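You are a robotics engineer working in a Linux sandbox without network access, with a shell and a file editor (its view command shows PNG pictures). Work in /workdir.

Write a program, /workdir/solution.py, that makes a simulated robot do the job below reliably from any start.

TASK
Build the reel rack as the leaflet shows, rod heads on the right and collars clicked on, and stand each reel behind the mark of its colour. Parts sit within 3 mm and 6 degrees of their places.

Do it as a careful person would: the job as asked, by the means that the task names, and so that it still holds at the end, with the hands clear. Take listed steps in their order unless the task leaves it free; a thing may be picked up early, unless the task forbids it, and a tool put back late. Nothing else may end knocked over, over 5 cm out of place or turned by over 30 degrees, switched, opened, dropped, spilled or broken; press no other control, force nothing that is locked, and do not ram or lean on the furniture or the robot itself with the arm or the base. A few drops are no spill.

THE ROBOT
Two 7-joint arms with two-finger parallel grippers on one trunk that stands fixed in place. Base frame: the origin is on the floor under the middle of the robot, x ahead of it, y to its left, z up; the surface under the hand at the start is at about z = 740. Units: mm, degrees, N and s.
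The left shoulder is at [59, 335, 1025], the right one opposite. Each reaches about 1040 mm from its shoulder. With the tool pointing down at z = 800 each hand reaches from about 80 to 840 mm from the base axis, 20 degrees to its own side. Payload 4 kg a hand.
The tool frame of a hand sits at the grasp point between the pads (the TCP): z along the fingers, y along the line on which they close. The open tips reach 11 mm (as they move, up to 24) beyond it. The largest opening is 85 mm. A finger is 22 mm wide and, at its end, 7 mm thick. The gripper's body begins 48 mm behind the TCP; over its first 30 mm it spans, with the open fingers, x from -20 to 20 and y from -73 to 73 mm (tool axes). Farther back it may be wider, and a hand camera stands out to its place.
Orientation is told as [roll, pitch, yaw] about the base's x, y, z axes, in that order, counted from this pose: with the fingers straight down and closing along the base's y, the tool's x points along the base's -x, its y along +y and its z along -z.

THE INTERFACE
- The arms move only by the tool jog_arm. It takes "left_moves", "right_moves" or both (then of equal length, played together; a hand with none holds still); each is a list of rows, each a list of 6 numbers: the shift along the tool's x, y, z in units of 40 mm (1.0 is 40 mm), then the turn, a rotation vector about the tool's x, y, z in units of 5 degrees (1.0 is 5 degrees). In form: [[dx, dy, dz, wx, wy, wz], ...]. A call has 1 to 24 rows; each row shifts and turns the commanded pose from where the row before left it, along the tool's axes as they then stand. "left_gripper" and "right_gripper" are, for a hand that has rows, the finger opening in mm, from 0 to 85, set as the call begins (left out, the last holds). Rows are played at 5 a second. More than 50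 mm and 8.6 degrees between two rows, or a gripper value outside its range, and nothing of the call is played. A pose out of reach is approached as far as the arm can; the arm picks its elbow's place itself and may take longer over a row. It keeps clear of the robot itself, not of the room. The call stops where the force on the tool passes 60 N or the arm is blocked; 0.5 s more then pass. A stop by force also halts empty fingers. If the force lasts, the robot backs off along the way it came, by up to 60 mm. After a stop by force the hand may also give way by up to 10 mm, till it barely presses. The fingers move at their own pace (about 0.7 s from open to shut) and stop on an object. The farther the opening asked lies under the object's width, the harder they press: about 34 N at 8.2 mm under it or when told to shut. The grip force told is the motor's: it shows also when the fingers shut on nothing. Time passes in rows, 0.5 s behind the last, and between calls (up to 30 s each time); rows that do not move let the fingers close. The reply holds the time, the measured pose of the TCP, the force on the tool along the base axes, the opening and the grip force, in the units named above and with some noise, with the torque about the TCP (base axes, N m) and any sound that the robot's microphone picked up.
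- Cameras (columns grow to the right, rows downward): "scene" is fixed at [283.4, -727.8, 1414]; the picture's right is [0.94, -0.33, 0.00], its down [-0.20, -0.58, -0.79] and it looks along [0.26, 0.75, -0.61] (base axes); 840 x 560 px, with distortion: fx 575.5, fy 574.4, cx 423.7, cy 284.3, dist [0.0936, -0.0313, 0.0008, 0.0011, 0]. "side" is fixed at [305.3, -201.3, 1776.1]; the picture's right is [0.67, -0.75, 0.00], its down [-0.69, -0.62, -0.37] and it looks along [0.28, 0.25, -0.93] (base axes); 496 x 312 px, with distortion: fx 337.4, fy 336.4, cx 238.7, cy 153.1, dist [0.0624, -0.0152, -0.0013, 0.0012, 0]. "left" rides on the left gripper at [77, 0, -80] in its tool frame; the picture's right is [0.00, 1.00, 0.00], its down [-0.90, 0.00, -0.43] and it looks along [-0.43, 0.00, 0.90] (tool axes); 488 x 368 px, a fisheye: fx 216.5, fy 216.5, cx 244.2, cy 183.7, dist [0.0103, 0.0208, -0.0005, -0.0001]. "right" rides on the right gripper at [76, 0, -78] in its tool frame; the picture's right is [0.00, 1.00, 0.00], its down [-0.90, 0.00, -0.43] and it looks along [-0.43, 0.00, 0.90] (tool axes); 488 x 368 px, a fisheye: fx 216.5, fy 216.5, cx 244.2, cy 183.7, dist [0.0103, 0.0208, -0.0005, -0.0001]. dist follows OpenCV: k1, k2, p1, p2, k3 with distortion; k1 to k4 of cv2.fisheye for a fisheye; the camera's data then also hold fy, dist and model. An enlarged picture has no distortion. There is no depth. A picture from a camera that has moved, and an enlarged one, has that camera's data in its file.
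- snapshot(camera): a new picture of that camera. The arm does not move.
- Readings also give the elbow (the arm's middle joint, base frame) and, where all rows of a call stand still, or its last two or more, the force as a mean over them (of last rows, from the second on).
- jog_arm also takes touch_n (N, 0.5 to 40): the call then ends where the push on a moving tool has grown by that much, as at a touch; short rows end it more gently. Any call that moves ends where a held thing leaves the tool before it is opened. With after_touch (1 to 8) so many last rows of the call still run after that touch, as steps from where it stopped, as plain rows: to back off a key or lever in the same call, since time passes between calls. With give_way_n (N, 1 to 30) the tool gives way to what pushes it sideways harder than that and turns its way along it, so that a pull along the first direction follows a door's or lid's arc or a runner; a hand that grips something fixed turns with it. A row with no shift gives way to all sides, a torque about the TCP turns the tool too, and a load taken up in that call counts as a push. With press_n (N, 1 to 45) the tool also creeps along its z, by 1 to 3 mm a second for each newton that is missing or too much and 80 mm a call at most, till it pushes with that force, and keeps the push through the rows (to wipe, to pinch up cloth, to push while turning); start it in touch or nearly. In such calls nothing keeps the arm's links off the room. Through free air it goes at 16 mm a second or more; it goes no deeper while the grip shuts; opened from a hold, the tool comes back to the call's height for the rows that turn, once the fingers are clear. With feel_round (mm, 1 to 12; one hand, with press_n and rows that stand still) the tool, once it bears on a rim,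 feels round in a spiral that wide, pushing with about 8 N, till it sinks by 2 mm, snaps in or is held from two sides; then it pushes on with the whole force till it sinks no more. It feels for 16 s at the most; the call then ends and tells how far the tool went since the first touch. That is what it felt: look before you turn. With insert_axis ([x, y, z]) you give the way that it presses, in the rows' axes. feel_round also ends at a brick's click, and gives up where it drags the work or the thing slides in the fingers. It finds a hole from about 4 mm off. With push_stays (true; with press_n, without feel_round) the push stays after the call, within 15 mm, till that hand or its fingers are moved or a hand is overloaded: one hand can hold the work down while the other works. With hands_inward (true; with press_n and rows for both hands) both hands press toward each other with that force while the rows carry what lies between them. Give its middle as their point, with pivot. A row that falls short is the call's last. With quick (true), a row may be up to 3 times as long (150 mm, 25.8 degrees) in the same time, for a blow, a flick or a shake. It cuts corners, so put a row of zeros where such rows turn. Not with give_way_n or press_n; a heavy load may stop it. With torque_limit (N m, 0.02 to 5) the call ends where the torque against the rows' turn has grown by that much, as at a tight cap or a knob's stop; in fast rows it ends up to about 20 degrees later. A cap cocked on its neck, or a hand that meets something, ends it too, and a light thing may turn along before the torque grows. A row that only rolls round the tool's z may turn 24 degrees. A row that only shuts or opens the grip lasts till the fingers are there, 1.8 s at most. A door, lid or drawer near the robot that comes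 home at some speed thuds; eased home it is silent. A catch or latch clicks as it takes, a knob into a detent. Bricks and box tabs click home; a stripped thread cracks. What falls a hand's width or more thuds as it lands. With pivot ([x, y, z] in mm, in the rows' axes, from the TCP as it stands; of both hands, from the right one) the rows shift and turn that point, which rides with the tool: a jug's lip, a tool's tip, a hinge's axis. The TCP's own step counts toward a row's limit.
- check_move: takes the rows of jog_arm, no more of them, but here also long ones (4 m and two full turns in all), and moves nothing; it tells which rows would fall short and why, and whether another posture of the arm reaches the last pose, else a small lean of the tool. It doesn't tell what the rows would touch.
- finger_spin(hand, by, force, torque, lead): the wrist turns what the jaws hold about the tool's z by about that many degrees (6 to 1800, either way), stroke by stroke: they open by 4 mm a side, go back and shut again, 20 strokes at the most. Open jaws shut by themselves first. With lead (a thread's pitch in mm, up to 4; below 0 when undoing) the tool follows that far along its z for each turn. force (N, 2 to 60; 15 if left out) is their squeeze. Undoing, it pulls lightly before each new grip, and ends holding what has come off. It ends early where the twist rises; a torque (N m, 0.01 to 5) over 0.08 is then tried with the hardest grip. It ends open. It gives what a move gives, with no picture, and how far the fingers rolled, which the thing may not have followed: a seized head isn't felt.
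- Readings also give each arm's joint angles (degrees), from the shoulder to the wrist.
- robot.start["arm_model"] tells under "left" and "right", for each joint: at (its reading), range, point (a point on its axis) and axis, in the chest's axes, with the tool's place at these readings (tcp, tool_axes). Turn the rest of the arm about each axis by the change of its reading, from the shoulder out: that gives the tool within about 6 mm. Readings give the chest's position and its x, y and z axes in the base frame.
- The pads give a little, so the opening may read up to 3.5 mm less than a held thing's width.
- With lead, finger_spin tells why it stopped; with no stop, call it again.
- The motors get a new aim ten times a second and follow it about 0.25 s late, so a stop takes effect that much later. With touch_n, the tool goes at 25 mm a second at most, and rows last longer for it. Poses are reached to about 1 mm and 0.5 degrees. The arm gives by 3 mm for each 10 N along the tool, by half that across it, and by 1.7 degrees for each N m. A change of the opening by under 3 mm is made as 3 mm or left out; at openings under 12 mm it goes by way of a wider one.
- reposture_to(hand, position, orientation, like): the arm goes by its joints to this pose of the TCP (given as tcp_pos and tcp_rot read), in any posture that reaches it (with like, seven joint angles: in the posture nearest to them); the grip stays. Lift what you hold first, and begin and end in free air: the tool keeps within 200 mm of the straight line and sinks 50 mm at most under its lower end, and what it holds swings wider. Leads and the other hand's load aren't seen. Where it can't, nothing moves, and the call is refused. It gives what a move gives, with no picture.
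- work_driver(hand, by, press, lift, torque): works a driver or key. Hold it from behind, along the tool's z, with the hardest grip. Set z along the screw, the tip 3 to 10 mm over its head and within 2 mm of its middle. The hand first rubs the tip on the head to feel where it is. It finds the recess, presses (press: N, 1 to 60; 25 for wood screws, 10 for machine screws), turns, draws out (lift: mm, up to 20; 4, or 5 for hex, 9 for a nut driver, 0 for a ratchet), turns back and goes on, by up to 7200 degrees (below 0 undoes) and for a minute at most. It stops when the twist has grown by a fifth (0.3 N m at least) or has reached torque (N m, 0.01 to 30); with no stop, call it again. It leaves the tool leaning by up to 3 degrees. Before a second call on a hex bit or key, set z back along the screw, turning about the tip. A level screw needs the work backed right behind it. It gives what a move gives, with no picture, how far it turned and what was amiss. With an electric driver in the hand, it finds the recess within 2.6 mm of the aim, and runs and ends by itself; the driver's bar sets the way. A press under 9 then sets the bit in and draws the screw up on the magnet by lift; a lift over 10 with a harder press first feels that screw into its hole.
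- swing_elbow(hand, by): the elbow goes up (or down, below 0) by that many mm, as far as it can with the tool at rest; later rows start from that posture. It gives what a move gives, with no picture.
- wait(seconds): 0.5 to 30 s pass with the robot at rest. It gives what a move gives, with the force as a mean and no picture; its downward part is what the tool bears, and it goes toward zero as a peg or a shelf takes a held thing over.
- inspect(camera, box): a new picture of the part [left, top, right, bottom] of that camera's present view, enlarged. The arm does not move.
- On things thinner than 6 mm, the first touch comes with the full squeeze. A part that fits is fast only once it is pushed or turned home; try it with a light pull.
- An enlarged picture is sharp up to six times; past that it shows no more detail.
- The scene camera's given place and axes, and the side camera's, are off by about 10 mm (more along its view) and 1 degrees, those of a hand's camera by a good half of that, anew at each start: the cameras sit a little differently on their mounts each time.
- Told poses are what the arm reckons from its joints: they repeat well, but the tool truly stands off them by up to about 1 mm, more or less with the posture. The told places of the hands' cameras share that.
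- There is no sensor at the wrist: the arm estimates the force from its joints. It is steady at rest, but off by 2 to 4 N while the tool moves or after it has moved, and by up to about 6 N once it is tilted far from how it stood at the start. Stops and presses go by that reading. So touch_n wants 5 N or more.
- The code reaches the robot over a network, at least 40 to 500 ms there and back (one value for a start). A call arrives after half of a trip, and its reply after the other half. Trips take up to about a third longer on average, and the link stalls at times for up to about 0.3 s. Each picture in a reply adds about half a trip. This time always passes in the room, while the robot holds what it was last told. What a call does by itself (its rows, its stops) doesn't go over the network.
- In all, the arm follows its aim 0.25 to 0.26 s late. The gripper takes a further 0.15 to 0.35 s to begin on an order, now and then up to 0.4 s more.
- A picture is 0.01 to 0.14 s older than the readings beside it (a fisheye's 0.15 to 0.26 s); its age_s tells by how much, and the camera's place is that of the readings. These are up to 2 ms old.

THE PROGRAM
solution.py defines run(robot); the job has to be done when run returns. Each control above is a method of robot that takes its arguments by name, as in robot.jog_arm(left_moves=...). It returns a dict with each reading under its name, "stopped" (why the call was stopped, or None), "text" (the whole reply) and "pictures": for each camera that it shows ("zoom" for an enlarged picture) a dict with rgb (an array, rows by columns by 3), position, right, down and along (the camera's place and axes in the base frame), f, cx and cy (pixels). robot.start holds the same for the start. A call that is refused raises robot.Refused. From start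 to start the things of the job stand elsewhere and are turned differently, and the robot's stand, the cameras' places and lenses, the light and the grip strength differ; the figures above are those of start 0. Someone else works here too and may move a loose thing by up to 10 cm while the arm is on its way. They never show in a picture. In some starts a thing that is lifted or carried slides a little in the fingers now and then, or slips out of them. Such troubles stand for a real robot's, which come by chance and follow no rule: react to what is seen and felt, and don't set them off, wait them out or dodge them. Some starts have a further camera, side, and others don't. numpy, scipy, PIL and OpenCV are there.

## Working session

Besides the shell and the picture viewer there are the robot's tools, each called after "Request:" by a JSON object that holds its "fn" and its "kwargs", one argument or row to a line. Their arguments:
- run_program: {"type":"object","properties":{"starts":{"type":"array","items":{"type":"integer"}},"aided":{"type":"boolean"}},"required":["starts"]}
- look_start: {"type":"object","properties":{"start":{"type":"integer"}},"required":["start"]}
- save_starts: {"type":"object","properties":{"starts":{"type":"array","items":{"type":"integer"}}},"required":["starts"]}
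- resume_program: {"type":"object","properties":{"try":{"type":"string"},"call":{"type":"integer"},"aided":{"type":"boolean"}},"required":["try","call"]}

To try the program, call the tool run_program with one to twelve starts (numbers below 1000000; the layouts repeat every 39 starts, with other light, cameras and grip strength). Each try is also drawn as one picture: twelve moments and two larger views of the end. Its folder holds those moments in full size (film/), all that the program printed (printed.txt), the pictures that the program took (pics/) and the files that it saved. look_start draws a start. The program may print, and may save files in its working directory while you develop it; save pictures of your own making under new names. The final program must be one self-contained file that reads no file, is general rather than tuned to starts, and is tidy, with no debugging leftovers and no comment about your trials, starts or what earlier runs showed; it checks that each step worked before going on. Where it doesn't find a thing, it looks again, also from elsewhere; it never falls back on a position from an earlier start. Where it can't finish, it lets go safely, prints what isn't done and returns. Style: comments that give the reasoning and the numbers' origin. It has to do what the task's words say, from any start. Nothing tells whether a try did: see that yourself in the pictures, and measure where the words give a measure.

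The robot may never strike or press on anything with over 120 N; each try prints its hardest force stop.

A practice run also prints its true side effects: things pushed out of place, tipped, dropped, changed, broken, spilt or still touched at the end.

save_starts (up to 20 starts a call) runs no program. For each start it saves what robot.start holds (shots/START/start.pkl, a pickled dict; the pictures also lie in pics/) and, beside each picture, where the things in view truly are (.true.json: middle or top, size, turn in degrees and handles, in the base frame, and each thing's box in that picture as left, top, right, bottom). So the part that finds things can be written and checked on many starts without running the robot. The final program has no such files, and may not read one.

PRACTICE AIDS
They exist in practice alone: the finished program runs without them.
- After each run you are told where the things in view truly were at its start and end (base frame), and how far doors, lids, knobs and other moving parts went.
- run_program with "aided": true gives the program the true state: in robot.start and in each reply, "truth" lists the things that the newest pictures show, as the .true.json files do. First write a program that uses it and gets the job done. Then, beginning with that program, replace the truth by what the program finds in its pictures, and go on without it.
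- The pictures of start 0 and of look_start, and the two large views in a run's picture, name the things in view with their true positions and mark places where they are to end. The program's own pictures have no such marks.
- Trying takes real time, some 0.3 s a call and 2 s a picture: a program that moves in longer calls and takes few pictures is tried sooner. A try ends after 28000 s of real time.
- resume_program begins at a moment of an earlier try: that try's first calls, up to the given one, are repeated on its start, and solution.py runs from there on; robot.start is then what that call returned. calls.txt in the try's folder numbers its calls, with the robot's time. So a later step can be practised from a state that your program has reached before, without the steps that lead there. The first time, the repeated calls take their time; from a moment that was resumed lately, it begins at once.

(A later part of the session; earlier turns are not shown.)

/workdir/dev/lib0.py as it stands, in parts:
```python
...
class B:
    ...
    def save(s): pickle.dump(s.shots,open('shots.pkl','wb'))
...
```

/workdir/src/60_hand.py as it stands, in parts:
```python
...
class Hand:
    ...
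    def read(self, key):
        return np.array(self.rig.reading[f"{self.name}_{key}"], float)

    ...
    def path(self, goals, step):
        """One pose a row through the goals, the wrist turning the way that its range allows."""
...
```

```bash
cd /workdir && cat src/30_parts.py src/40_fit.py
```

```text
# ----------------------------------------------------------------------------
# The kit and the hand. Sizes were measured by fitting these shapes to close pictures.
# ----------------------------------------------------------------------------

TABLE = 740.0  # the table top's height, from the task's description

# The rack's axes: x to the right and y to the back, seen with the marks in front; the origin lies
# on the table under the middle slot.
PLATE_TOP, SLOT_FLOOR, WALL_TOP, WALL_OUTSIDE = 18.0, 10.0, 46.0, 93.0
PITCH = 36.7                                   # from slot to slot, and from mark to mark
SLOTS = PITCH * np.arange(-2, 3)
BAYS = PITCH * np.arange(-1.5, 2)
MARK_Y, PEG_Y, PEG_TOP = -82.7, -66.0, 28.3
HOLE_Y, HOLE_Z, HOLE_RADIUS = 34.0, 35.0, 4.4
DIVIDER_HEIGHT = 62.0
ROD_RADIUS, ROD_LENGTH, HEAD_RADIUS, HEAD_LENGTH, ROD_REST_Z = 4.0, 197.5, 9.0, 19.5, 18.0
COLLAR_LENGTH, COLLAR_RADIUS, COLLAR_FLAT = 16.6, 10.0, 8.65
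GUIDE_HEIGHT, TOOTH = 20.0, 16.5
REEL_RADIUS, REEL_WIDTH, TOTE_FLOOR = 51.0, 20.0, 2.0
COLOURS = ("green", "red", "blue", "yellow")


def make_base():
    shape = Shape(4.0)
    shape.solid(box([-93, 93], [-91, 58], [3, PLATE_TOP]))
    shape.patch(rectangle(0, -16.5, PLATE_TOP, 93, 74.5), Z, "light")
    for x in SLOTS:
        shape.patch(rectangle(x, 0, PLATE_TOP, 6.6, 52.65), Z, "dark")
    for x in BAYS:
        shape.patch(rectangle(x, MARK_Y, PLATE_TOP, 13.9, 6.35), Z, "colour")
    for side in (-1, 1):
        shape.solid(box([side * 83.1, side * WALL_OUTSIDE], [-50, 50], [PLATE_TOP, WALL_TOP]))
        for x, out in ((side * 83.1, -side * X), (side * WALL_OUTSIDE, side * X)):
            shape.edge((x, -46, WALL_TOP), (x, 46, WALL_TOP), out, Z, Z, "light")
            for y in (-HOLE_Y, HOLE_Y):
                shape.patch(ring(x, HOLE_RADIUS, y, HOLE_Z, 12), out, "dark")
    return shape


def make_divider():
    """x across its thickness, y along it, z up from the middle of its foot."""
    shape = Shape(3.0)
    outline = [(52, 0), (52, 37.5), (51.5, 39.6), (50.2, 41.4), (27.5, 60.7), (25.9, 61.7), (24, DIVIDER_HEIGHT)]
    shape.solid([(x, side * y, z) for x in (-6, 6) for side in (-1, 1) for y, z in outline], "dark")
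    return shape


def make_rod():
    """x from under the head to the tip."""
    shape = Shape(2.5)
    shape.solid([ring(-HEAD_LENGTH, HEAD_RADIUS), ring(0, HEAD_RADIUS)], "orange")
    shape.solid([ring(-1, ROD_RADIUS), ring(ROD_LENGTH - 6, ROD_RADIUS), ring(ROD_LENGTH, 2.0)], "steel")
    return shape


def make_collar():
    """x along its axis toward the open end; two of its six corners point along y."""
    shape = Shape(1.5)
    shape.solid([ring(side * COLLAR_LENGTH / 2, COLLAR_RADIUS, n=6) for side in (-1, 1)], "orange")
    return shape


def make_guide():
    """x along it, z up from the middle of its foot; it has a tooth before each divider."""
    shape = Shape(3.0)
    shape.solid(box([-82.2, 82.2], [-7.1, 7.1], [0, 11.5]), "dark")
    for x in SLOTS:
        shape.solid(box([x - TOOTH / 2, x + TOOTH / 2], [-7.1, 7.1], [11, GUIDE_HEIGHT]))
        shape.patch(rectangle(x, 0, GUIDE_HEIGHT, TOOTH / 2, 7.1), Z, "any")
    return shape


def make_reel(colour):
    """x along its axis: two coloured flanges with the black tape between them."""
    shape = Shape(4.0)
    for side in (-1, 1):
        shape.solid([ring(side * x, REEL_RADIUS, n=48) for x in (REEL_WIDTH / 2 - 2, REEL_WIDTH / 2)], colour)
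    shape.solid([ring(side * 8, 46.0) for side in (-1, 1)])
    return shape


SHAPES = {"base": make_base(), "divider": make_divider(), "rod": make_rod(), "collar": make_collar(),
          "guide": make_guide(), **{colour: make_reel(colour) for colour in COLOURS}}


def finger_tip(gap):
    """How far the tips reach beyond the TCP: each finger swings on a 57.5 mm link, 11 mm at full opening."""
    return np.sqrt(57.5 ** 2 - (gap / 2 - 5.6) ** 2) - 33.3


def hand_blocks(gap):
    """The hand in the tool's axes, as the corners of convex blocks."""
    tip, pad = finger_tip(gap), gap / 2
    blocks = []
    for side in (-1, 1):
        blocks += [box([-11, 11], side * np.array([pad, pad + 7]), [tip - 38, tip]),
                   box([-7.5, 7.5], side * np.array([pad + 7, pad + 13.5]), [tip - 42, tip - 7]),
                   np.r_[box([-14, 14], side * np.array([pad, pad + 14]), [tip - 38]),
                         box([-14, 14], [side * (pad + 32)], [tip - 47]),
                         box([-20, 20], side * np.array([5, 73]), [-85, -72])]]
    return blocks + [box([-20, 20], [-22, 22], [-75, -48]),      # palm
                     box([-62, 42], [-44, 44], [-300, -68]),     # body and wrist
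                     box([42, 110], [-25, 25], [-220, -62])]     # camera


def make_hand(gap):
    shape = Shape()
    for block in hand_blocks(gap)[:-1]:
        shape.solid(block)
    return shape


# ----------------------------------------------------------------------------
# Pictures, and fitting shapes to their edges
# ----------------------------------------------------------------------------

class Link:
    """A pose that a fit may change. Sigma (mm and degrees, along its own axes) tells how far
    its first value is trusted; without sigma it is fixed."""

    def __init__(self, T, sigma=None):
        self.T, self.first = T.copy(), T.copy()
        self.sigma = None if sigma is None else np.asarray(sigma, float)


class Body:
    """A shape whose pose is the product of a chain of links."""

    def __init__(self, shape, *chain):
        self.shape, self.chain = shape, chain

    @property
    def T(self):
        T = np.eye(4)
        for link in self.chain:
            T = T @ link.T
        return T

    def motions(self, points):
        """For each free link, how the points move per mm and degree of it."""
        T = np.eye(4)
        for link in self.chain:
            T = T @ link.T
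            if link.sigma is not None:
                axes = np.broadcast_to(T[:3, :3].T, (len(points), 3, 3))
                swing = np.cross(axes, (points - T[:3, 3])[:, None]) * np.pi / 180
                yield link, np.concatenate([axes, swing], 1)


class View(Body):
    """An enlarged picture (a pinhole camera: x right, y down, z ahead) and what hides parts of it."""

    def __init__(self, picture, chain, screens):
        super().__init__(None, *chain)
        self.rgb = cv2.GaussianBlur(picture["rgb"].astype(np.float32), (0, 0), 0.8)
        self.f, self.centre = picture["f"], np.array([picture["cx"], picture["cy"]])
        self.size = np.array(self.rgb.shape[1::-1])
        self.screens = list(screens)
        self.tone_cache = {}

    def project(self, points):
        p = apply(inv(self.T), points)
        return self.centre + self.f * p[..., :2] / np.maximum(p[..., 2:], 1e-3)

    def rays(self, pixels):
        p = (np.asarray(pixels, float) - self.centre) / self.f
        return np.concatenate([p, np.ones_like(p[..., :1])], -1) @ self.T[:3, :3].T

    def on_plane(self, pixels, z):
        rays, eye = self.rays(pixels), self.T[:3, 3]
        return eye + rays * (z - eye[2]) / np.minimum(rays[..., 2:], -1e-3)

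    def covers(self, pixels, margin=0.0):
        return ((pixels >= margin) & (pixels <= self.size - 1 - margin)).all(-1)

    def hidden(self, points, but=None, margin=0.7):
        hidden = np.zeros(len(points), bool)
        for body in self.screens:
            if body is not but:
                back = inv(body.T)
                hidden |= body.shape.hides(apply(back, points), apply(back, self.T[:3, 3]), margin)
        return hidden

    def tone(self, name):
        if name not in self.tone_cache:
            self.tone_cache[name] = tone_of(self.rgb, name).astype(np.float32)
        return self.tone_cache[name]


def sample(image, pixels):
    """Bilinear values at pixels[..., (column, row)]. Pixel centres lie at half numbers."""
    flat = np.asarray(pixels, float).reshape(-1, 2) - PIXEL_CENTRE
    values = ndimage.map_coordinates(image, flat.T[::-1], order=1, mode="nearest")
    return values.reshape(np.shape(pixels)[:-1])


def visible_edges(view, body):
    """Places, picture positions, outward picture normals and tones of the edge samples in view."""
    shape, T = body.shape, body.T
    s, eye = shape.samples, apply(inv(T), view.T[:3, 3])
    to_eye = unit(eye - s[:, :3])
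    front1, front2 = (s[:, 9:12] * to_eye).sum(1), (s[:, 12:15] * to_eye).sum(1)
    seen = np.where(s[:, 15] > 0, (front1 > 0) != (front2 > 0), front1 > 0.15)
    seen[seen] = ~shape.hides(s[seen, :3], eye, -0.15)
    seen[seen] = ~view.hidden(apply(T, s[seen, :3]), but=body)
    s, tones = s[seen], shape.tones[seen]
    points = apply(T, s[:, :3])
    pixels = view.project(points)
    along = view.project(apply(T, s[:, :3] + 0.1 * s[:, 3:6])) - pixels
    out = view.project(apply(T, s[:, :3] + 0.1 * s[:, 6:9])) - pixels
    normals = unit(along[:, ::-1] * [1, -1])
    normals *= np.sign((normals * out).sum(1))[:, None]
    keep = view.covers(pixels, 4)
    return points[keep], pixels[keep], normals[keep], tones[keep]


def match_edges(view, body, reach):
    """Looks for each visible edge within reach (mm) across it. Gives the samples' places, the
    rates (pixels per mm) at which they cross their edge, the misses (pixels), how clear each
    edge is (0 to 1), and the pixels per mm there."""
    points, pixels, normals, tones = visible_edges(view, body)
    p = apply(inv(view.T), points)
    scale = view.f / p[:, 2]
    rates = np.c_[normals, -(normals * p[:, :2]).sum(1) / p[:, 2]] * scale[:, None] @ view.T[:3, :3].T
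    span = np.maximum(reach * scale, 2.5)[:, None]
    steps = np.arange(-np.ceil(span.max(initial=3)) - 2, np.ceil(span.max(initial=3)) + 2.1, 0.5)
    spots = pixels[:, None] + steps[:, None] * normals[:, None]
    profile = np.zeros((len(points), len(steps)))
    for name in set(tones):
        mine = tones == name
        for side in (-1.5, 0, 1.5):  # three parallel profiles average the grain away
            profile[mine] += sample(view.tone(name), spots[mine] + side * normals[mine, None, ::-1] * [1, -1]) / 3
    fall = -ndimage.gaussian_filter1d(profile, 1.5, axis=1, order=1, mode="nearest") * 2
    fall = np.where(tones[:, None] == "any", np.abs(fall), fall)
    peaks = (fall >= np.roll(fall, 1, 1)) & (fall > np.roll(fall, -1, 1)) & (np.abs(steps) <= span)
    merit = np.where(peaks, fall * (1 - 0.6 * (steps / span) ** 2), 0)
    rows, best = np.arange(len(points)), merit.argmax(1).clip(1, len(steps) - 2)
    before, top, after = (fall[rows, best + k] for k in (-1, 0, 1))
    misses = steps[best] + 0.25 * (before - after) / np.minimum(before - 2 * top + after, -1e-9)
    clear = np.where(merit.max(1, initial=0) > 0, np.clip(top / CLEAR_EDGE - 0.25, 0, 1), 0)
    return points, rates, np.where(clear > 0, misses, 0), clear, scale


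def fit(pairs, reaches=(6, 4, 2.5, 1.5, 1, 0.6)):
    """Moves all free links of the (view, body) pairs till the bodies' edges lie on the pictures'.
    Gives, for each pair, the share of its visible edge samples that were found in place."""
    links = list({id(link): link for pair in pairs for body in pair for link in body.chain
                  if link.sigma is not None}.values())
    index = {id(link): slice(6 * i, 6 * i + 6) for i, link in enumerate(links)}
    stiffness = np.concatenate([link.sigma for link in links]) ** -2.0
    for reach in reaches:
        rows = []
        for view, body in pairs:
            points, rates, misses, clear, scale = match_edges(view, body, reach)
            J = np.zeros((len(points), 6 * len(links)))
            for sign, mover in ((1, body), (-1, view)):
                for link, motion in mover.motions(points):
                    J[:, index[id(link)]] += sign * np.einsum("nij,nj->ni", motion, rates)
            rows.append((J, misses, clear, np.maximum(reach * scale, 2.5)))
        J, misses, clear, span = (np.concatenate(part) for part in zip(*rows))
        drift = np.concatenate([twist(inv(link.first) @ link.T) for link in links])
        step = np.zeros(len(drift))
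        for width in (1.0, 0.6, 0.4, 0.3):  # ever narrower Cauchy weights shed the false matches
            weights = clear / (1 + ((misses - J @ step) / (0.6 * width * span)) ** 2) ** 2 / EDGE_SIGMA ** 2
            step = np.linalg.solve(J.T * weights @ J + np.diag(stiffness), J.T @ (weights * misses) - stiffness * drift)
        for link in links:
            link.T = link.T @ from_twist(step[index[id(link)]])
    return [agreement(view, body) for view, body in pairs]


def agreement(view, body):
    """The share of the body's visible edge samples with a clear edge within 0.5 mm or 1.5 pixels."""
    _, _, misses, clear, scale = match_edges(view, body, 1.0)
    found = (clear > 0.2) & (np.abs(misses) < np.maximum(0.5 * scale, 1.5))
    return found.sum() / max(len(found), 12)
```

```bash
cd /workdir && cat src/60_hand.py dev/hooks.py dev/tk.py dev/exp_survey.py
```

```text
# ----------------------------------------------------------------------------
# Moving the hands and taking pictures
# ----------------------------------------------------------------------------

ROW_SHIFT, ROW_TURN, MAX_ROWS = 40.0, 5.0, 24  # the units and the limit of jog_arm's rows
FAST, CARRY, SLOW = 45.0, 28.0, 5.0            # mm a row: empty, loaded, and near things
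TURN_STEP = 8.0                                # degrees a row; 8.6 are allowed
WRIST_BEHIND_TCP = 310.0                       # from the arm's model
WRIST_REACH = 705.0                            # upper arm and forearm make 735: keep off the stretched arm
SEAM = 25.0                                    # how far to keep from the ends of the last joint's turn
ARM_ERROR = [0.6, 0.6, 0.6, 0.07, 0.07, 0.07]  # how far a tool truly stands off its told pose


class Setback(Exception):
    """A step did not go as planned and has to be looked at again."""


def camera_pose(picture):
    axes = np.column_stack([picture[key] for key in ("right", "down", "along")])
    return pose(picture["position"], Rotation.from_matrix(axes).as_matrix())


def lean_and_yaw(T):
    """A tool's axes as a yaw of the upright tool, followed by a lean (a rotation vector)."""
    lean = Rotation.align_vectors(T[:3, 2], -Z)[0]
    return lean.as_rotvec(degrees=True), heading(-lean.inv().apply(T[:3, 0]))


class Hand:
    def __init__(self, rig, name):
        self.rig, self.name = rig, name
        self.side = 1 if name == "left" else -1
        start = rig.reading
        self.shoulder = np.add(start["chest position"], start["arm_model"][name]["point"][1])
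        self.lens = start["pictures"][name]
        self.told_mount = inv(self.T) @ camera_pose(self.lens)
        self.mount = Link(self.told_mount)
        self.aim = self.T  # the commanded pose: rows count from it, and the robot doesn't tell it

    def read(self, key):
        return np.array(self.rig.reading[f"{self.name}_{key}"], float)

    @property
    def T(self):
        return pose(self.read("tcp_pos"), Rotation.from_euler("xyz", self.read("tcp_rot"), True).as_matrix() @ POINT_DOWN)

    @property
    def gap(self):
        return float(self.read("finger_gap"))

    def stretch(self, T):
        return np.linalg.norm(T[:3, 3] - WRIST_BEHIND_TCP * T[:3, 2] - self.shoulder)

    def winding(self, T):
        """The tool's yaw from the arm's own direction. With the elbow up, the last joint's range
        covers 5 to 355 degrees of it: the camera can't be swung through the shoulder's side."""
        return (lean_and_yaw(T)[1] - heading(T[:3, 3] - self.shoulder)) % 360

    def can_take(self, T):
        return self.stretch(T) <= WRIST_REACH and SEAM <= self.winding(T) <= 360 - SEAM

    def within_reach(self, T, pivot):
        """T leaned about the pivot, wrist toward the shoulder, just as far as the reach needs."""
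        axis = np.cross(Z, self.shoulder - pivot)
        for angle in range(0, 46, 3):
            leaned = pose(pivot, turn(axis, angle)) @ pose(-np.asarray(pivot)) @ T
            if self.stretch(leaned) <= WRIST_REACH:
                break
        return leaned

    def path(self, goals, step):
        """One pose a row through the goals, the wrist turning the way that its range allows."""
        poses, here = [], self.aim
        by_joint = 180 - self.side * self.read("joint angles")[6]
        winding = by_joint + wrap(self.winding(here) - by_joint)
        for goal in goals:
            (lean0, yaw0), (lean1, yaw1) = lean_and_yaw(here), lean_and_yaw(goal)
            swing = wrap(heading(goal[:3, 3] - self.shoulder) - heading(here[:3, 3] - self.shoulder))
            spin = wrap(yaw1 - yaw0)
            if abs(spin) > 5 or abs(swing) > 5:
                spin = self.winding(goal) - winding + swing
            winding += spin - swing
            shift = goal[:3, 3] - here[:3, 3]
            angle = np.hypot(spin, np.linalg.norm(lean1 - lean0)) * 1.04
            n = int(max(1, np.ceil(np.linalg.norm(shift) / step), np.ceil(angle / min(TURN_STEP, step))))
            if len(poses) > 1 and step > 2 * SLOW:
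                poses.append(here)  # a still row, so that the lagging arm doesn't cut the corner
            for s in np.arange(1, n + 1) / n:
                lean = Rotation.from_rotvec(lean0 + s * (lean1 - lean0), degrees=True).as_matrix()
                poses.append(pose(here[:3, 3] + s * shift, lean @ turn(Z, yaw0 + s * spin) @ POINT_DOWN))
            here = goal
        return poses

    def move(self, *goals, step=FAST, grip=None, rest=0, **options):
        """Goes through the goals and rests for so many rows. Tells whether a touch ended the move."""
        poses = self.path(goals, step)
        poses += [poses[-1] if poses else self.aim] * rest
        return self.rig.play({self: poses}, {self: grip}, **options)

    def set_grip(self, gap):
        self.move(grip=gap, rest=1)  # a lone still row lasts till the fingers are there

    def resync(self, share=1.0):
        """Takes the measured pose for the commanded one; the joints' friction makes it only so good."""
        self.aim = self.aim @ from_twist(share * twist(inv(self.aim) @ self.T))

    def settle(self, goal, point=(0, 0, 0), tolerance=0.35):
        """Goes to the goal, and makes up for friction till a point in the tool's axes is close to it."""
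        self.move(goal, step=2 * SLOW, rest=1)
        for _ in range(3):
            if np.linalg.norm(apply(self.T, point) - apply(goal, point), axis=-1).max() < tolerance:
                break
            self.resync(0.7)
            self.move(goal, rest=1)

    def body(self, link=None):
        return Body(make_hand(self.gap), link or Link(self.T))

    def photograph(self, points, margin=10.0):
        """An enlarged picture of these points and the margin round them."""
        seen = apply(inv(self.T @ self.mount.T), points).reshape(-1, 3)
        seen = seen[:, None] + margin * np.array([X, -X, Y, -Y])
        flat = (seen[..., :2] / np.maximum(seen[..., 2:], 1.0)).reshape(-1, 2).clip(-1.3, 1.3)
        corners = grid(*np.c_[flat.min(0), flat.max(0)])
        lens = self.lens
        K = np.array([[lens["f"], 0, lens["cx"]], [0, lens["fy"], lens["cy"]], [0, 0, 1]])
        pixels = cv2.fisheye.distortPoints(corners, K, np.asarray(lens["dist"], float))
        # inspect gives the square round the box's undistorted corners, so the inner box is enough.
        low = np.array([pixels[0, :, 0].max(), pixels[:, 0, 1].max()])
        high = np.array([pixels[1, :, 0].min(), pixels[:, 1, 1].min()])
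        size = np.array(lens["rgb"].shape[1::-1])
        low = np.clip(low, 0, size - 30)
        high = np.clip(high, low + 30, size)
        picture = self.rig.call("inspect", camera=self.name, box=[int(v) for v in (*low, *np.ceil(high))])["pictures"]["zoom"]
        tool = Link(camera_pose(picture) @ inv(self.told_mount))
        return View(picture, [tool, self.mount], [self.body(tool)])


class Rig:
    """Both hands and the robot's latest reading."""

    def __init__(self, robot):
        self.robot, self.reading = robot, robot.start
        self.left, self.right = Hand(self, "left"), Hand(self, "right")

    def other(self, hand):
        return self.right if hand is self.left else self.left

    def call(self, control, **arguments):
        reply = getattr(self.robot, control)(**arguments)
        if "left_tcp_pos" in reply:
            self.reading = reply
        return reply

    def play(self, paths, grips=None, pressing=False, **options):
        """Plays the hands' paths together. Tells whether a touch ended them; any other stop is a setback."""
        count = max(len(poses) for poses in paths.values())
        paths = {hand: [hand.aim] + poses + [(poses or [hand.aim])[-1]] * (count - len(poses))
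                 for hand, poses in paths.items()}
        for first in range(0, count, MAX_ROWS):
            arguments = dict(options)
            for hand, poses in paths.items():
                part = poses[first:first + MAX_ROWS + 1]
                steps = np.array([twist(inv(a) @ b) for a, b in zip(part, part[1:])])
                arguments[f"{hand.name}_moves"] = (steps / np.repeat([ROW_SHIFT, ROW_TURN], 3)).round(5).tolist()
                if grips and grips.get(hand) is not None:
                    arguments[f"{hand.name}_gripper"] = float(np.clip(grips[hand], 0, 85))
                hand.aim = part[-1]
            stopped = self.call("jog_arm", **arguments)["stopped"]
            if stopped:
                touched = "touch_n" in options and "as much as was asked" in stopped
                for hand, poses in paths.items():
                    hand.aim = nearest_on(poses[first:first + MAX_ROWS + 1], hand.T) if touched else hand.T
                if touched:
                    return True
                raise Setback(stopped)
        for hand in paths:
            shift, angle = apart(hand.aim, hand.T)
            if not pressing:
                hand.resync(1.0 if shift > 2.5 or angle > 1.0 else 0.3)
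                if shift > 12 or angle > 5:
                    raise Setback(f"the {hand.name} hand fell {shift:.0f} mm and {angle:.0f} degrees short")
        return False

    def move_both(self, left, right, step=FAST, grips=None, rest=0, **options):
        paths = {self.left: self.left.path(left, step), self.right: self.right.path(right, step)}
        longest = max(paths.values(), key=len)
        longest += longest[-1:] * rest
        return self.play(paths, grips, **options)


def nearest_on(poses, T):
    """The pose on a path that lies nearest to T: after a touch, the commanded pose is there."""
    best = []
    for a, b in zip(poses, poses[1:]):
        way = b[:3, 3] - a[:3, 3]
        s = np.clip((T[:3, 3] - a[:3, 3]) @ way / max(way @ way, 1e-9), 0, 1)
        best.append(a @ from_twist(s * twist(inv(a) @ b)))
    return min(best, key=lambda P: np.linalg.norm(P[:3, 3] - T[:3, 3]))


# ---- development hooks (never part of the final file) ----
import pickle as _pk, time as _tm, os as _os, traceback as _tb
_os.environ['OMP_NUM_THREADS']='1'; cv2.setNumThreads(1)
np.set_printoptions(precision=2,suppress=True,linewidth=200)
_log=open('log.txt','w',buffering=1); _state=dict(n=0,truth={},rig=None,pic=None)
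def LOG(*a):
    r=_state['rig']; print('[%d %.0fs]'%(_state['n'],r.reading.get('t',0) if r else 0),*a,file=_log)
_call=Rig.call
def _call2(self,control,**k):
    _state['rig']=self; r=_call(self,control,**k); _state['n']+=1
    if control=='inspect': _state['pic']=r['pictures']['zoom']; _state['tr']=r.get('truth')
    else:
        hs=[h for h in('left','right') if h+'_moves' in k or k.get('hand')==h] or ['left','right']
        LOG(control,{a:(len(b) if 'moves' in a else b) for a,b in k.items()},*['%s %s %s F%s g%.1f/%.0f q%s'%(h[0],r[h+'_tcp_pos'],r[h+'_tcp_rot'],r[h+'_force'],r[h+'_finger_gap'],r[h+'_grasp_force'],[round(x) for x in r[h+'_joint angles']]) for h in hs if h+'_tcp_pos' in r],
            (r['stopped'] or '')[:110],*[l for l in r['text'].split('\n') if not l.startswith(('left','right','chest','t:','stopped'))])
    return r
Rig.call=_call2
_photo=Hand.photograph
def _photo2(self,*a,**k):
    v=_photo(self,*a,**k); import sys
    tag='/'.join(sys._getframe(i).f_code.co_name for i in (3,2,1)); v.n=_state['n']
    d=dict(_state['pic'],tool=v.chain[0].T.copy(),mount=self.mount.T.copy(),gap=self.gap,hand=self.name,tag=tag,truth=_state['tr'],other=(self.rig.other(self).T,self.rig.other(self).gap))
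    d.pop('rgb'); _os.makedirs('v',exist_ok=True); _pk.dump(d,open('v/%03d.pkl'%_state['n'],'wb')); cv2.imwrite('v/%03d.png'%_state['n'],_state['pic']['rgb'][...,::-1])
    LOG('photo',self.name,tag,'f=%d'%d['f']); return v
Hand.photograph=_photo2
def true_things(robot_start):
    return robot_start.get('truth',[])
# dev toolkit: loads src pieces
import pickle, sys, glob, os
from PIL import Image, ImageDraw
for f in ('10_geometry','20_shape','40_fit'): exec(open(f'/workdir/src/{f}.py').read())
PIXEL_CENTRE=0.5; CLEAR_EDGE=0.02; EDGE_SIGMA=1.0
def tone_of(rgb,name):
    lum=rgb.mean(2); ref=np.percentile(lum[::4,::4],70)
    if name in('light','any'): return lum/ref
    if name=='dark': return -lum/ref
    if name=='colour': return (rgb.max(2)-rgb.min(2))/ref
    if name=='orange': return (rgb[...,0]-rgb[...,2])/ref
def tool_of(r,h): return pose(r[h+'_tcp_pos'],Rotation.from_euler('xyz',r[h+'_tcp_rot'],degrees=True).as_matrix()@POINT_DOWN)
def cam_of(p):
    u,_,vt=np.linalg.svd(np.c_[p['right'],p['down'],p['along']]); return pose(p['position'],u@vt)
def overlay(view,bodies,k=2,gamma=0.7):
    im=Image.fromarray((255*(np.clip(view.rgb,0,255)/255)**gamma).astype('u1')).resize((view.size[0]*k,view.size[1]*k),Image.BICUBIC); D=ImageDraw.Draw(im)
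    for b in bodies:
        _,px,n,_=visible_edges(view,b); _,_,m,c,sc=match_edges(view,b,1.0)
        for p,mm,cc,s in zip((px+0.5-PIXEL_CENTRE)*k,m,c,sc):
            D.ellipse([p[0]-1,p[1]-1,p[0]+1,p[1]+1],fill=(0,255,0) if cc>.2 and abs(mm)<max(1.5,.5*s) else (255,0,255))
    return im
def mont(ims,cols,w=None):
    w=w or ims[0].size[0]; h=int(w*ims[0].size[1]/ims[0].size[0]); M=Image.new('RGB',(cols*w,h*((len(ims)+cols-1)//cols)))
    for i,a in enumerate(ims): M.paste(a.resize((w,h),Image.LANCZOS),((i%cols)*w,(i//cols)*h))
    return M
def fit_params(make,par,free,pairs_of,iters=4,reach=1.0):
    """alternating Gauss-Newton on shape parameters, with the links marginalised"""
    for it in range(iters):
        sh=make(par); pairs=pairs_of(sh); sc=fit(pairs,(reach,max(.6,reach*.6)))
        links=list({id(l):l for p in pairs for b in p for l in b.chain if l.sigma is not None}.values()); ix={id(l):6*i for i,l in enumerate(links)}
        n=6*len(links); Js=[];ms=[];ws=[]
        shs=[]
        for k in free:
            q=dict(par); q[k]+=1e-3; shs.append(make(q))
        for v,b in pairs:
            pts,rates,m,c,s=match_edges(v,b,reach)
            J=np.zeros((len(pts),n+len(free)))
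            for sg,mv in((1,b),(-1,v)):
                for l,mo in mv.motions(pts): J[:,ix[id(l)]:ix[id(l)]+6]+=sg*np.einsum('nij,nj->ni',mo,rates)
            key=[k for k in sh if sh[k] is b.shape] if isinstance(sh,dict) else [None]
            if key and len(pts):
                from scipy.spatial import cKDTree
                loc=apply(inv(b.T),pts)
                for i,s2 in enumerate(shs):
                    s2=s2[key[0]] if key[0] is not None else s2
                    d,j=cKDTree(s2.samples[:,:3]).query(loc)
                    dd=np.where(d[:,None]<0.02,(s2.samples[j,:3]-loc)/1e-3,0)
                    J[:,n+i]=((dd@b.T[:3,:3].T)*rates).sum(1)
            Js.append(J);ms.append(m);ws.append(c/(1+(m/np.maximum(1,.3*reach*s))**2)**2)
        J=np.vstack(Js);m=np.concatenate(ms);w=np.concatenate(ws)
        st=np.r_[np.concatenate([l.sigma for l in links])**-2.,[1/9.]*len(free)]
        dr=np.r_[np.concatenate([twist(inv(l.first)@l.T) for l in links]),[0]*len(free)]
        H=J.T*w@J+np.diag(st); x=np.linalg.solve(H,J.T@(w*m)-st*dr); sd=np.sqrt(np.diag(np.linalg.inv(H)))[n:]
        for l in links: l.T=l.T@from_twist(x[ix[id(l)]:ix[id(l)]+6])
        for i,k in enumerate(free): par[k]+=x[n+i]
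    print('rms px %.2f'%np.sqrt((w*m*m).sum()/w.sum()),'agree',np.round(sc,2))
    print(' '.join('%s=%.2f(%.2f)'%(k,par[k],s) for k,s in zip(free,sd)))
    return pairs
np.set_printoptions(precision=2,suppress=True,linewidth=200)
PIXEL_CENTRE=0.5
def run(robot):
    rig=Rig(robot); L,R=rig.left,rig.right
    def st(h,y): return tool_down([540,h.side*(y+80),1040],90*h.side)
    def shot(h):
        c=(h.T@h.mount.T)[:3,3]
        h.photograph(box([270,850],[c[1]-140*h.side,c[1]+260*h.side],[TABLE]),0)
    rig.move_both([st(L,50)],[st(R,290)],rest=1); shot(L); shot(R)
    rig.move_both([st(L,290)],[st(R,50)],rest=1); shot(L); shot(R)
    tr=[t for t in robot.start['truth'] if 'base' in t['name']][0]; c=np.array(tr['centre'])
    for h in (R,L):
        o=rig.other(h); o.move(tool_down([380,o.side*430,1040],90*o.side))
        az=heading(c-h.shoulder)
        for w in (90,180,270)[::h.side]:
            T=h.within_reach(tool_down([c[0],c[1],TABLE+175],az+w)@pose([-45,0,0]),c)
            h.move(T,rest=1); h.photograph(c+box([-100,100],[-100,100],[0]),10)
    print('cpu',_tm.process_time())
```

View /workdir/start0/pics/000_scene.png

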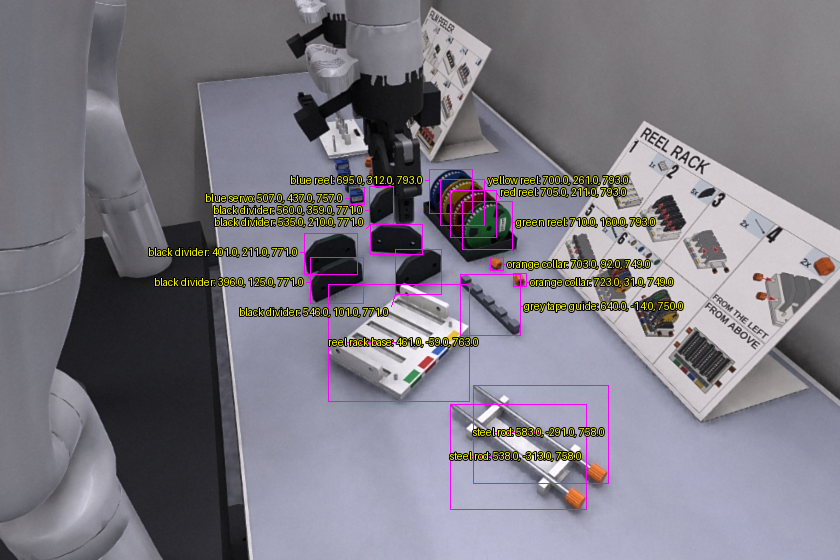

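```bash
cd /workdir && ls runs/007_start1/v runs/007_start1 && python3 - <<'E'
import glob
from PIL import Image
import sys
ims=[]
for s in (1,13):
    fs=sorted(glob.glob(f'runs/007_start{s}/v/*.png'))[:4]
    ims+= [Image.open(f) for f in fs]
M=Image.new('RGB',(488*4,488*2))
for i,a in enumerate(ims): M.paste(a,((i%4)*488,(i//4)*488))
M.save('tmp/m.png')
E
python3 - <<'E'
import pickle,glob
d=pickle.load(open(sorted(glob.glob('/workdir/runs/007_start1/v/*.pkl'))[0],'rb'))
for k,v in d.items():
    if k!='truth': print(k,v)
for t in d['truth']: print(t)
E
```

```text
runs/007_start1:
calls.txt
film
film.png
log.txt
pics
printed.txt
solution.py
v

runs/007_start1/v:
002.pkl
002.png
003.pkl
003.png
005.pkl
005.png
006.pkl
006.png
009.pkl
009.png
011.pkl
011.png
013.pkl
013.png
016.pkl
016.png
018.pkl
018.png
020.pkl
020.png
position [ 539.5   51.5 1121.3]
right [-1.     0.002  0.003]
down [0.0031 0.903  0.4296]
along [-0.0019  0.4296 -0.903 ]
f 239.9
cx 262.8
cy 347.4
age_s 0.178
tool [[-2.48178111e-03 -9.99994873e-01 -2.02362831e-03  5.38228045e+02]
 [-9.99995703e-01  2.47861484e-03  1.56566115e-03  1.28729240e+02]
 [-1.56063733e-03  2.02750524e-03 -9.99996727e-01  1.04072323e+03]
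 [ 0.00000000e+00  0.00000000e+00  0.00000000e+00  1.00000000e+00]]
mount [[ 4.85502787e-04 -9.03686923e-01 -4.28193543e-01  7.71000000e+01]
 [ 9.99999385e-01  1.18247325e-05  1.10888321e-03 -1.30000000e+00]
 [-9.97019985e-04 -4.28193818e-01  9.03686373e-01 -8.07000000e+01]
 [ 0.00000000e+00  0.00000000e+00  0.00000000e+00  1.00000000e+00]]
gap 85.3
hand left
tag run/shot/_photo2
other (array([[-2.77555756e-16,  9.99998477e-01, -1.74532837e-03,
         5.40000000e+02],
       [ 9.99993908e-01,  6.09233293e-06,  3.49064610e-03,
        -3.70100000e+02],
       [ 3.49065142e-03, -1.74531773e-03, -9.99992385e-01,
         1.04010000e+03],
       [ 0.00000000e+00,  0.00000000e+00,  0.00000000e+00,
         1.00000000e+00]]), 85.3)
{'name': 'reel rack base', 'centre': [564.0, -96.0, 763.0], 'size': [186.0, 149.0, 46.0], 'yaw': 167.0, 'tilt': 0, 'foot_top_z': [740.0, 786.0]}
{'name': 'black divider', 'centre': [496.0, 239.0, 771.0], 'size': [12.0, 104.0, 62.0], 'yaw': -111.0, 'tilt': 0, 'foot_top_z': [740.0, 802.0]}
{'name': 'black divider', 'centre': [579.0, 183.0, 771.0], 'size': [12.0, 104.0, 62.0], 'yaw': -90.0, 'tilt': 0, 'foot_top_z': [740.0, 802.0]}
{'name': 'black divider', 'centre': [543.0, 145.0, 771.0], 'size': [12.0, 104.0, 62.0], 'yaw': -93.0, 'tilt': 0, 'foot_top_z': [740.0, 802.0]}
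{'name': 'black divider', 'centre': [544.0, 110.0, 771.0], 'size': [12.0, 104.0, 62.0], 'yaw': -91.0, 'tilt': 0, 'foot_top_z': [740.0, 802.0]}
{'name': 'black divider', 'centre': [511.0, 32.0, 771.0], 'size': [12.0, 104.0, 62.0], 'yaw': -93.0, 'tilt': 0, 'foot_top_z': [740.0, 802.0]}
{'name': 'steel rod', 'centre': [627.0, -319.0, 758.0], 'size': [18.0, 18.0, 217.0], 'yaw': -29.0, 'tilt': 90, 'foot_top_z': [749.0, 767.0]}
{'name': 'steel rod', 'centre': [672.0, -341.0, 758.0], 'size': [18.0, 18.0, 217.0], 'yaw': -29.0, 'tilt': 90, 'foot_top_z': [749.0, 767.0]}
{'name': 'grey tape guide', 'centre': [728.0, -137.0, 750.0], 'size': [164.0, 14.0, 20.0], 'yaw': 82.0, 'tilt': 0, 'foot_top_z': [740.0, 760.0]}
{'name': 'blue reel', 'centre': [753.0, 213.0, 793.0], 'size': [102.0, 102.0, 20.0], 'yaw': 23.0, 'tilt': 90, 'foot_top_z': [742.0, 844.0]}
{'name': 'yellow reel', 'centre': [742.0, 164.0, 793.0], 'size': [102.0, 102.0, 20.0], 'yaw': 23.0, 'tilt': 90, 'foot_top_z': [742.0, 844.0]}
{'name': 'red reel', 'centre': [730.0, 114.0, 793.0], 'size': [102.0, 102.0, 20.0], 'yaw': 23.0, 'tilt': 90, 'foot_top_z': [742.0, 844.0]}
{'name': 'green reel', 'centre': [719.0, 65.0, 793.0], 'size': [102.0, 102.0, 20.0], 'yaw': 23.0, 'tilt': 90, 'foot_top_z': [742.0, 844.0]}
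{'name': 'orange collar', 'centre': [776.0, -16.0, 749.0], 'size': [17.0, 20.0, 17.0], 'yaw': 58.0, 'tilt': 90, 'foot_top_z': [740.0, 757.0]}
{'name': 'orange collar', 'centre': [791.0, -72.0, 749.0], 'size': [17.0, 20.0, 17.0], 'yaw': 88.0, 'tilt': 90, 'foot_top_z': [740.0, 757.0]}
{'name': 'rod rest', 'centre': [649.0, -330.0, 750.0], 'size': [140.0, 84.0, 20.0], 'yaw': -117.0, 'tilt': 0, 'foot_top_z': [740.0, 760.0]}
```

View /workdir/tmp/m.png

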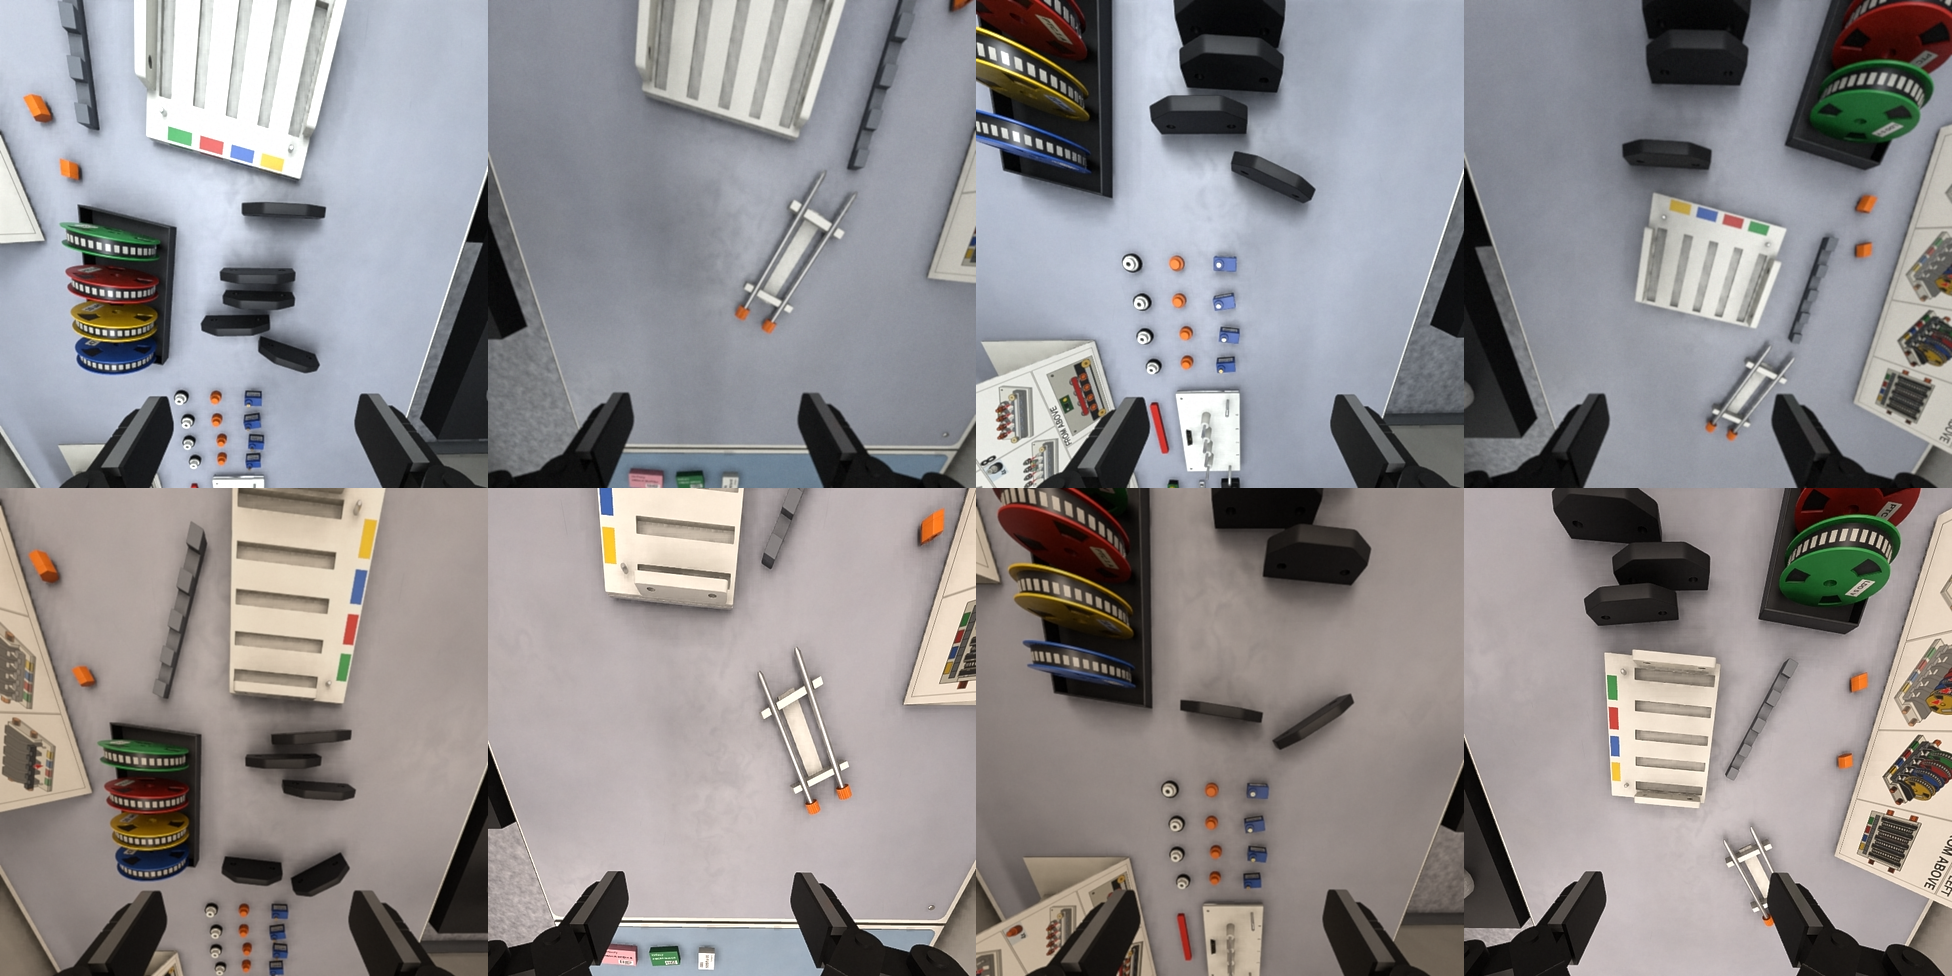

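```bash
cd /workdir && cat > dev/data.py <<'E'
# loads saved photographs of a run as Views (dev only)
import pickle,glob,os,sys
import numpy as np, cv2
cv2.setNumThreads(1)
np.set_printoptions(precision=2,suppress=True,linewidth=200)
def load_src(g,names=None):
    for f in sorted(glob.glob('/workdir/src/*.py')):
        exec(compile(open(f).read(),f,'exec'),g)
def shots(run):
    out=[]
    for f in sorted(glob.glob(f'/workdir/runs/{run}/v/*.pkl')):
        d=pickle.load(open(f,'rb')); d['rgb']=cv2.imread(f[:-3]+'png')[...,::-1].copy(); d['n']=int(os.path.basename(f)[:-4]); out.append(d)
    return out
E
python3 - <<'E'
import sys; sys.path.insert(0,'dev')
from data import *
for s in (1,2,4,5,9,13,14,15,19,22,24,25):
    S=shots(f'007_start{s}')
    for h in('left','right'):
        row=[]
        for d in S:
            if d['hand']!=h: continue
            im=d['rgb'].reshape(-1,3).astype(float); lum=im.mean(1)
            if len(row)<2:
                c=d['rgb'][100:380,100:380].reshape(-1,3); row.append(np.median(c,0))
            else:
                m=np.median(im,0); hi=np.median(im[lum>np.percentile(lum,90)],0); row.append(m)
        print(s,h[0],*[r.astype(int) for r in row],'white',hi.astype(int),(hi/m).round(2))
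E
```

```text
1 l [181 189 204] [176 183 199] [180 187 198] [187 195 208] [181 187 199] white [255 255 255] [1.41 1.36 1.28]
1 r [144 147 155] [150 153 161] [143 146 154] [160 163 171] [156 159 167] white [224 224 217] [1.44 1.41 1.3 ]
2 l [131 135 148] [140 145 160] [146 151 165] [131 135 149] [149 154 169] white [214 217 217] [1.44 1.41 1.28]
2 r [158 157 168] [157 156 166] [156 155 166] [182 181 193] [166 165 176] white [238 232 227] [1.43 1.41 1.29]
4 l [163 157 154] [138 132 128] [156 151 148] [159 153 150] [145 140 138] white [208 197 179] [1.43 1.41 1.3 ]
4 r [151 148 148] [147 145 144] [153 150 150] [161 158 157] [156 153 151] white [230 223 205] [1.47 1.46 1.36]
5 l [154 156 162] [148 150 156] [167 169 175] [156 158 162] [162 163 167] white [241 240 231] [1.49 1.47 1.38]
5 r [150 156 165] [157 163 173] [162 168 178] [155 161 170] [159 165 174] white [233 238 233] [1.47 1.44 1.34]
9 l [146 144 153] [132 130 138] [155 153 161] [179 177 187] [160 157 166] white [222 215 211] [1.39 1.37 1.27]
9 r [164 167 179] [164 167 178] [170 173 183] [178 182 194] [199 203 217] white [255 255 255] [1.28 1.26 1.18]
13 l [153 142 136] [143 133 128] [170 158 153] [175 163 156] [162 151 144] white [233 219 197] [1.44 1.45 1.37]
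13 r [190 180 180] [181 171 170] [179 170 169] [196 186 184] [191 181 180] white [255 250 233] [1.34 1.38 1.29]
14 l [179 176 176] [145 142 144] [194 190 190] [198 195 194] [187 183 182] white [255 255 245] [1.36 1.39 1.35]
14 r [154 152 152] [163 161 162] [153 151 151] [173 170 168] [160 158 157] white [228 223 206] [1.42 1.41 1.31]
15 l [170 174 185] [144 149 160] [167 170 180] [157 160 169] [145 149 158] white [218 218 212] [1.5  1.46 1.34]
15 r [149 156 168] [141 147 158] [122 128 139] [133 140 151] [144 150 161] white [204 209 207] [1.42 1.39 1.29]
19 l [166 166 179] [143 144 157] [163 163 176] [148 148 160] [160 160 173] white [231 226 225] [1.44 1.41 1.3 ]
19 r [169 171 186] [150 152 164] [158 160 171] [143 145 156] [161 163 177] white [230 227 226] [1.43 1.39 1.28]
22 l [145 151 159] [122 126 135] [154 160 170] [158 164 174] [149 155 164] white [219 225 219] [1.47 1.45 1.34]
22 r [147 147 149] [145 145 146] [140 139 140] [140 139 140] [157 157 158] white [222 218 203] [1.41 1.39 1.28]
24 l [167 170 174] [166 169 173] [163 167 169] [172 175 178] [168 171 173] white [248 249 235] [1.48 1.46 1.36]
24 r [134 141 144] [143 150 154] [130 136 139] [157 164 167] [149 156 160] white [208 214 203] [1.4  1.37 1.27]
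25 l [166 165 169] [157 156 163] [165 165 170] [159 159 164] [163 163 167] white [234 233 225] [1.44 1.43 1.35]
25 r [172 163 163] [204 193 191] [191 181 179] [194 183 181] [200 189 188] white [255 255 246] [1.27 1.35 1.31]
```

```bash
cd /workdir && cat dev/fit_parts.py && python3 - <<'E'
import pickle,json,glob
S=pickle.load(open('runs/005_start0/shots.pkl','rb'))
print(type(S),len(S))
for i,s in enumerate(S):
    print(i,[ (k if not isinstance(k,(dict,)) else list(k.keys())[:3]) for k in (s if not isinstance(s,dict) else s.keys())][:6])
    if i>2: break
zs=set()
for f in glob.glob('shots/*/pics/*scene.true.json'):
    d=json.load(open(f)); d=d if isinstance(d,list) else d.get('things',d)
    for t in d:
        if 'base' in t['name']: zs.add(tuple(t['foot_top_z']))
print(zs)
E
```

```text
exec(open('/workdir/dev/tk.py').read())
S=pickle.load(open('runs/005_start0/shots.pkl','rb'))
m0=inv(tool_of(S[0]['read'],'right'))@cam_of(S[0]['pic'])
mount=Link(m0@pickle.load(open('tmp/mount_right0.pkl','rb')))
def V(i): return View(S[i]['pic'],[Link(cam_of(S[i]['pic'])@inv(m0),[.5,.5,.3,.05,.05,.05]),mount],[])
ims=[]
# rod: x from the head's inner face to the tip
par=dict(hl=20,hr=9,r=4,L=197,cone=7,tr=2)
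def make(p):
    g=type('P',(),p); s=Shape(3)
    s.solid([ring(-g.hl,g.hr),ring(0,g.hr)],'orange')
    s.solid([ring(0,g.r),ring(g.L-g.cone,g.r),ring(g.L,g.tr)],'dark')
    return s
views=[V(i) for i in range(10,16)]
L=[Link(level([x,y,758],114)@pose([-88.5,0,0]),[2,2,.5,.01,.2,1]) for x,y in((538,-313),(583,-291))]
def pairs_of(s): return [(v,Body(s,l)) for v in views for l in L]
fit(pairs_of(make(par)),(3,2,1.5))
fit_params(make,par,list(par),pairs_of,4,2.); P=fit_params(make,par,list(par),pairs_of,3,.8)
for l in L: print(twist(inv(l.first)@l.T))
ims+=[overlay(views[i],[P[2*i][1],P[2*i+1][1]]) for i in (0,4,5)]
# guide
par=dict(hl=82,w=7,h=12,H=20,t=8,pitch=36.7,t2=8)
def make(p):
    g=type('P',(),p); s=Shape(2.5)
    s.solid(box([-g.hl,g.hl],[-g.w,g.w],[0,g.h]),'dark')
    for i in range(-2,3):
        lo,hi=i*g.pitch-g.t,i*g.pitch+g.t
        if i==-2: lo=-g.hl; hi=i*g.pitch+g.t2
        if i==2: hi=g.hl; lo=i*g.pitch-g.t2
        s.solid(box([lo,hi],[-g.w,g.w],[g.h-1,g.H]))
        s.patch(rectangle((lo+hi)/2,0,g.H,(hi-lo)/2,g.w),Z,'any')
    return s
views=[V(i) for i in (16,17,4,1)]
L=Link(level([640,-14,740],-79),[2,2,.3,.01,.01,1])
def pairs_of(s): return [(v,Body(s,L)) for v in views[:2]]
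fit(pairs_of(make(par)),(2,1.5))
fr=['hl','w','h','t','t2']
fit_params(make,par,fr,pairs_of,4,2.); P=fit_params(make,par,fr,pairs_of,3,.8); print(twist(inv(L.first)@L.T))
ims+=[overlay(*[P[1][0],[P[1][1]]])]
# collar
par=dict(hl=8.5,R=9.8)
def make(p):
    g=type('P',(),p); s=Shape(1.5); s.solid([ring(-g.hl,g.R,n=6),ring(g.hl,g.R,n=6)],'orange'); return s
views=[V(i) for i in (18,19,17,1)]
L=Link(level([723,31,748.6],61),[2,2,.3,.01,.01,3])
def pairs_of(s): return [(v,Body(s,L)) for v in views]
fit(pairs_of(make(par)),(3,2,1.5))
fit_params(make,par,list(par),pairs_of,4,2.); P=fit_params(make,par,list(par),pairs_of,3,.8); print(twist(inv(L.first)@L.T))
ims+=[overlay(*[P[0][0],[P[0][1]]])]
# fingers
par=dict(y0=42.6,th=7,w=11,tip=11,c=3,ln=37.5)
def make(p):
    g=type('P',(),p); s=Shape(1.5)
    for k in(-1,1):
        prof=[(g.w,g.tip-g.ln),(g.w,g.tip-g.c),(g.w-.293*g.c,g.tip-.293*g.c),(g.w-g.c,g.tip)]
        s.solid([(j*x,k*y,z) for x,z in prof for j in(-1,1) for y in(g.y0,g.y0+g.th)],'dark')
    keep=(s.samples[:,2]>-18)&((np.abs(s.samples[:,1])<g.y0+g.th-.1)|(s.samples[:,2]>6))
    s.samples,s.tones=s.samples[keep],s.tones[keep]
    return s
views=[V(i) for i in (1,4,5,13,17,9)]
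def pairs_of(s): return [(v,Body(s,v.chain[0])) for v in views]
fr=['y0','th','w','tip','c']
fit_params(make,par,fr,pairs_of,4,2.); P=fit_params(make,par,fr,pairs_of,3,.8)
ims+=[overlay(*[P[1][0],[P[1][1]]],gamma=.4)]
mont(ims,3,650).save('tmp/a.png')
<class 'list'> 33
0 ['tag', 'hand', 'pic', 'read']
1 ['tag', 'hand', 'pic', 'read']
2 ['tag', 'hand', 'pic', 'read']
3 ['tag', 'hand', 'pic', 'read']
{(740.0, 786.0)}
```

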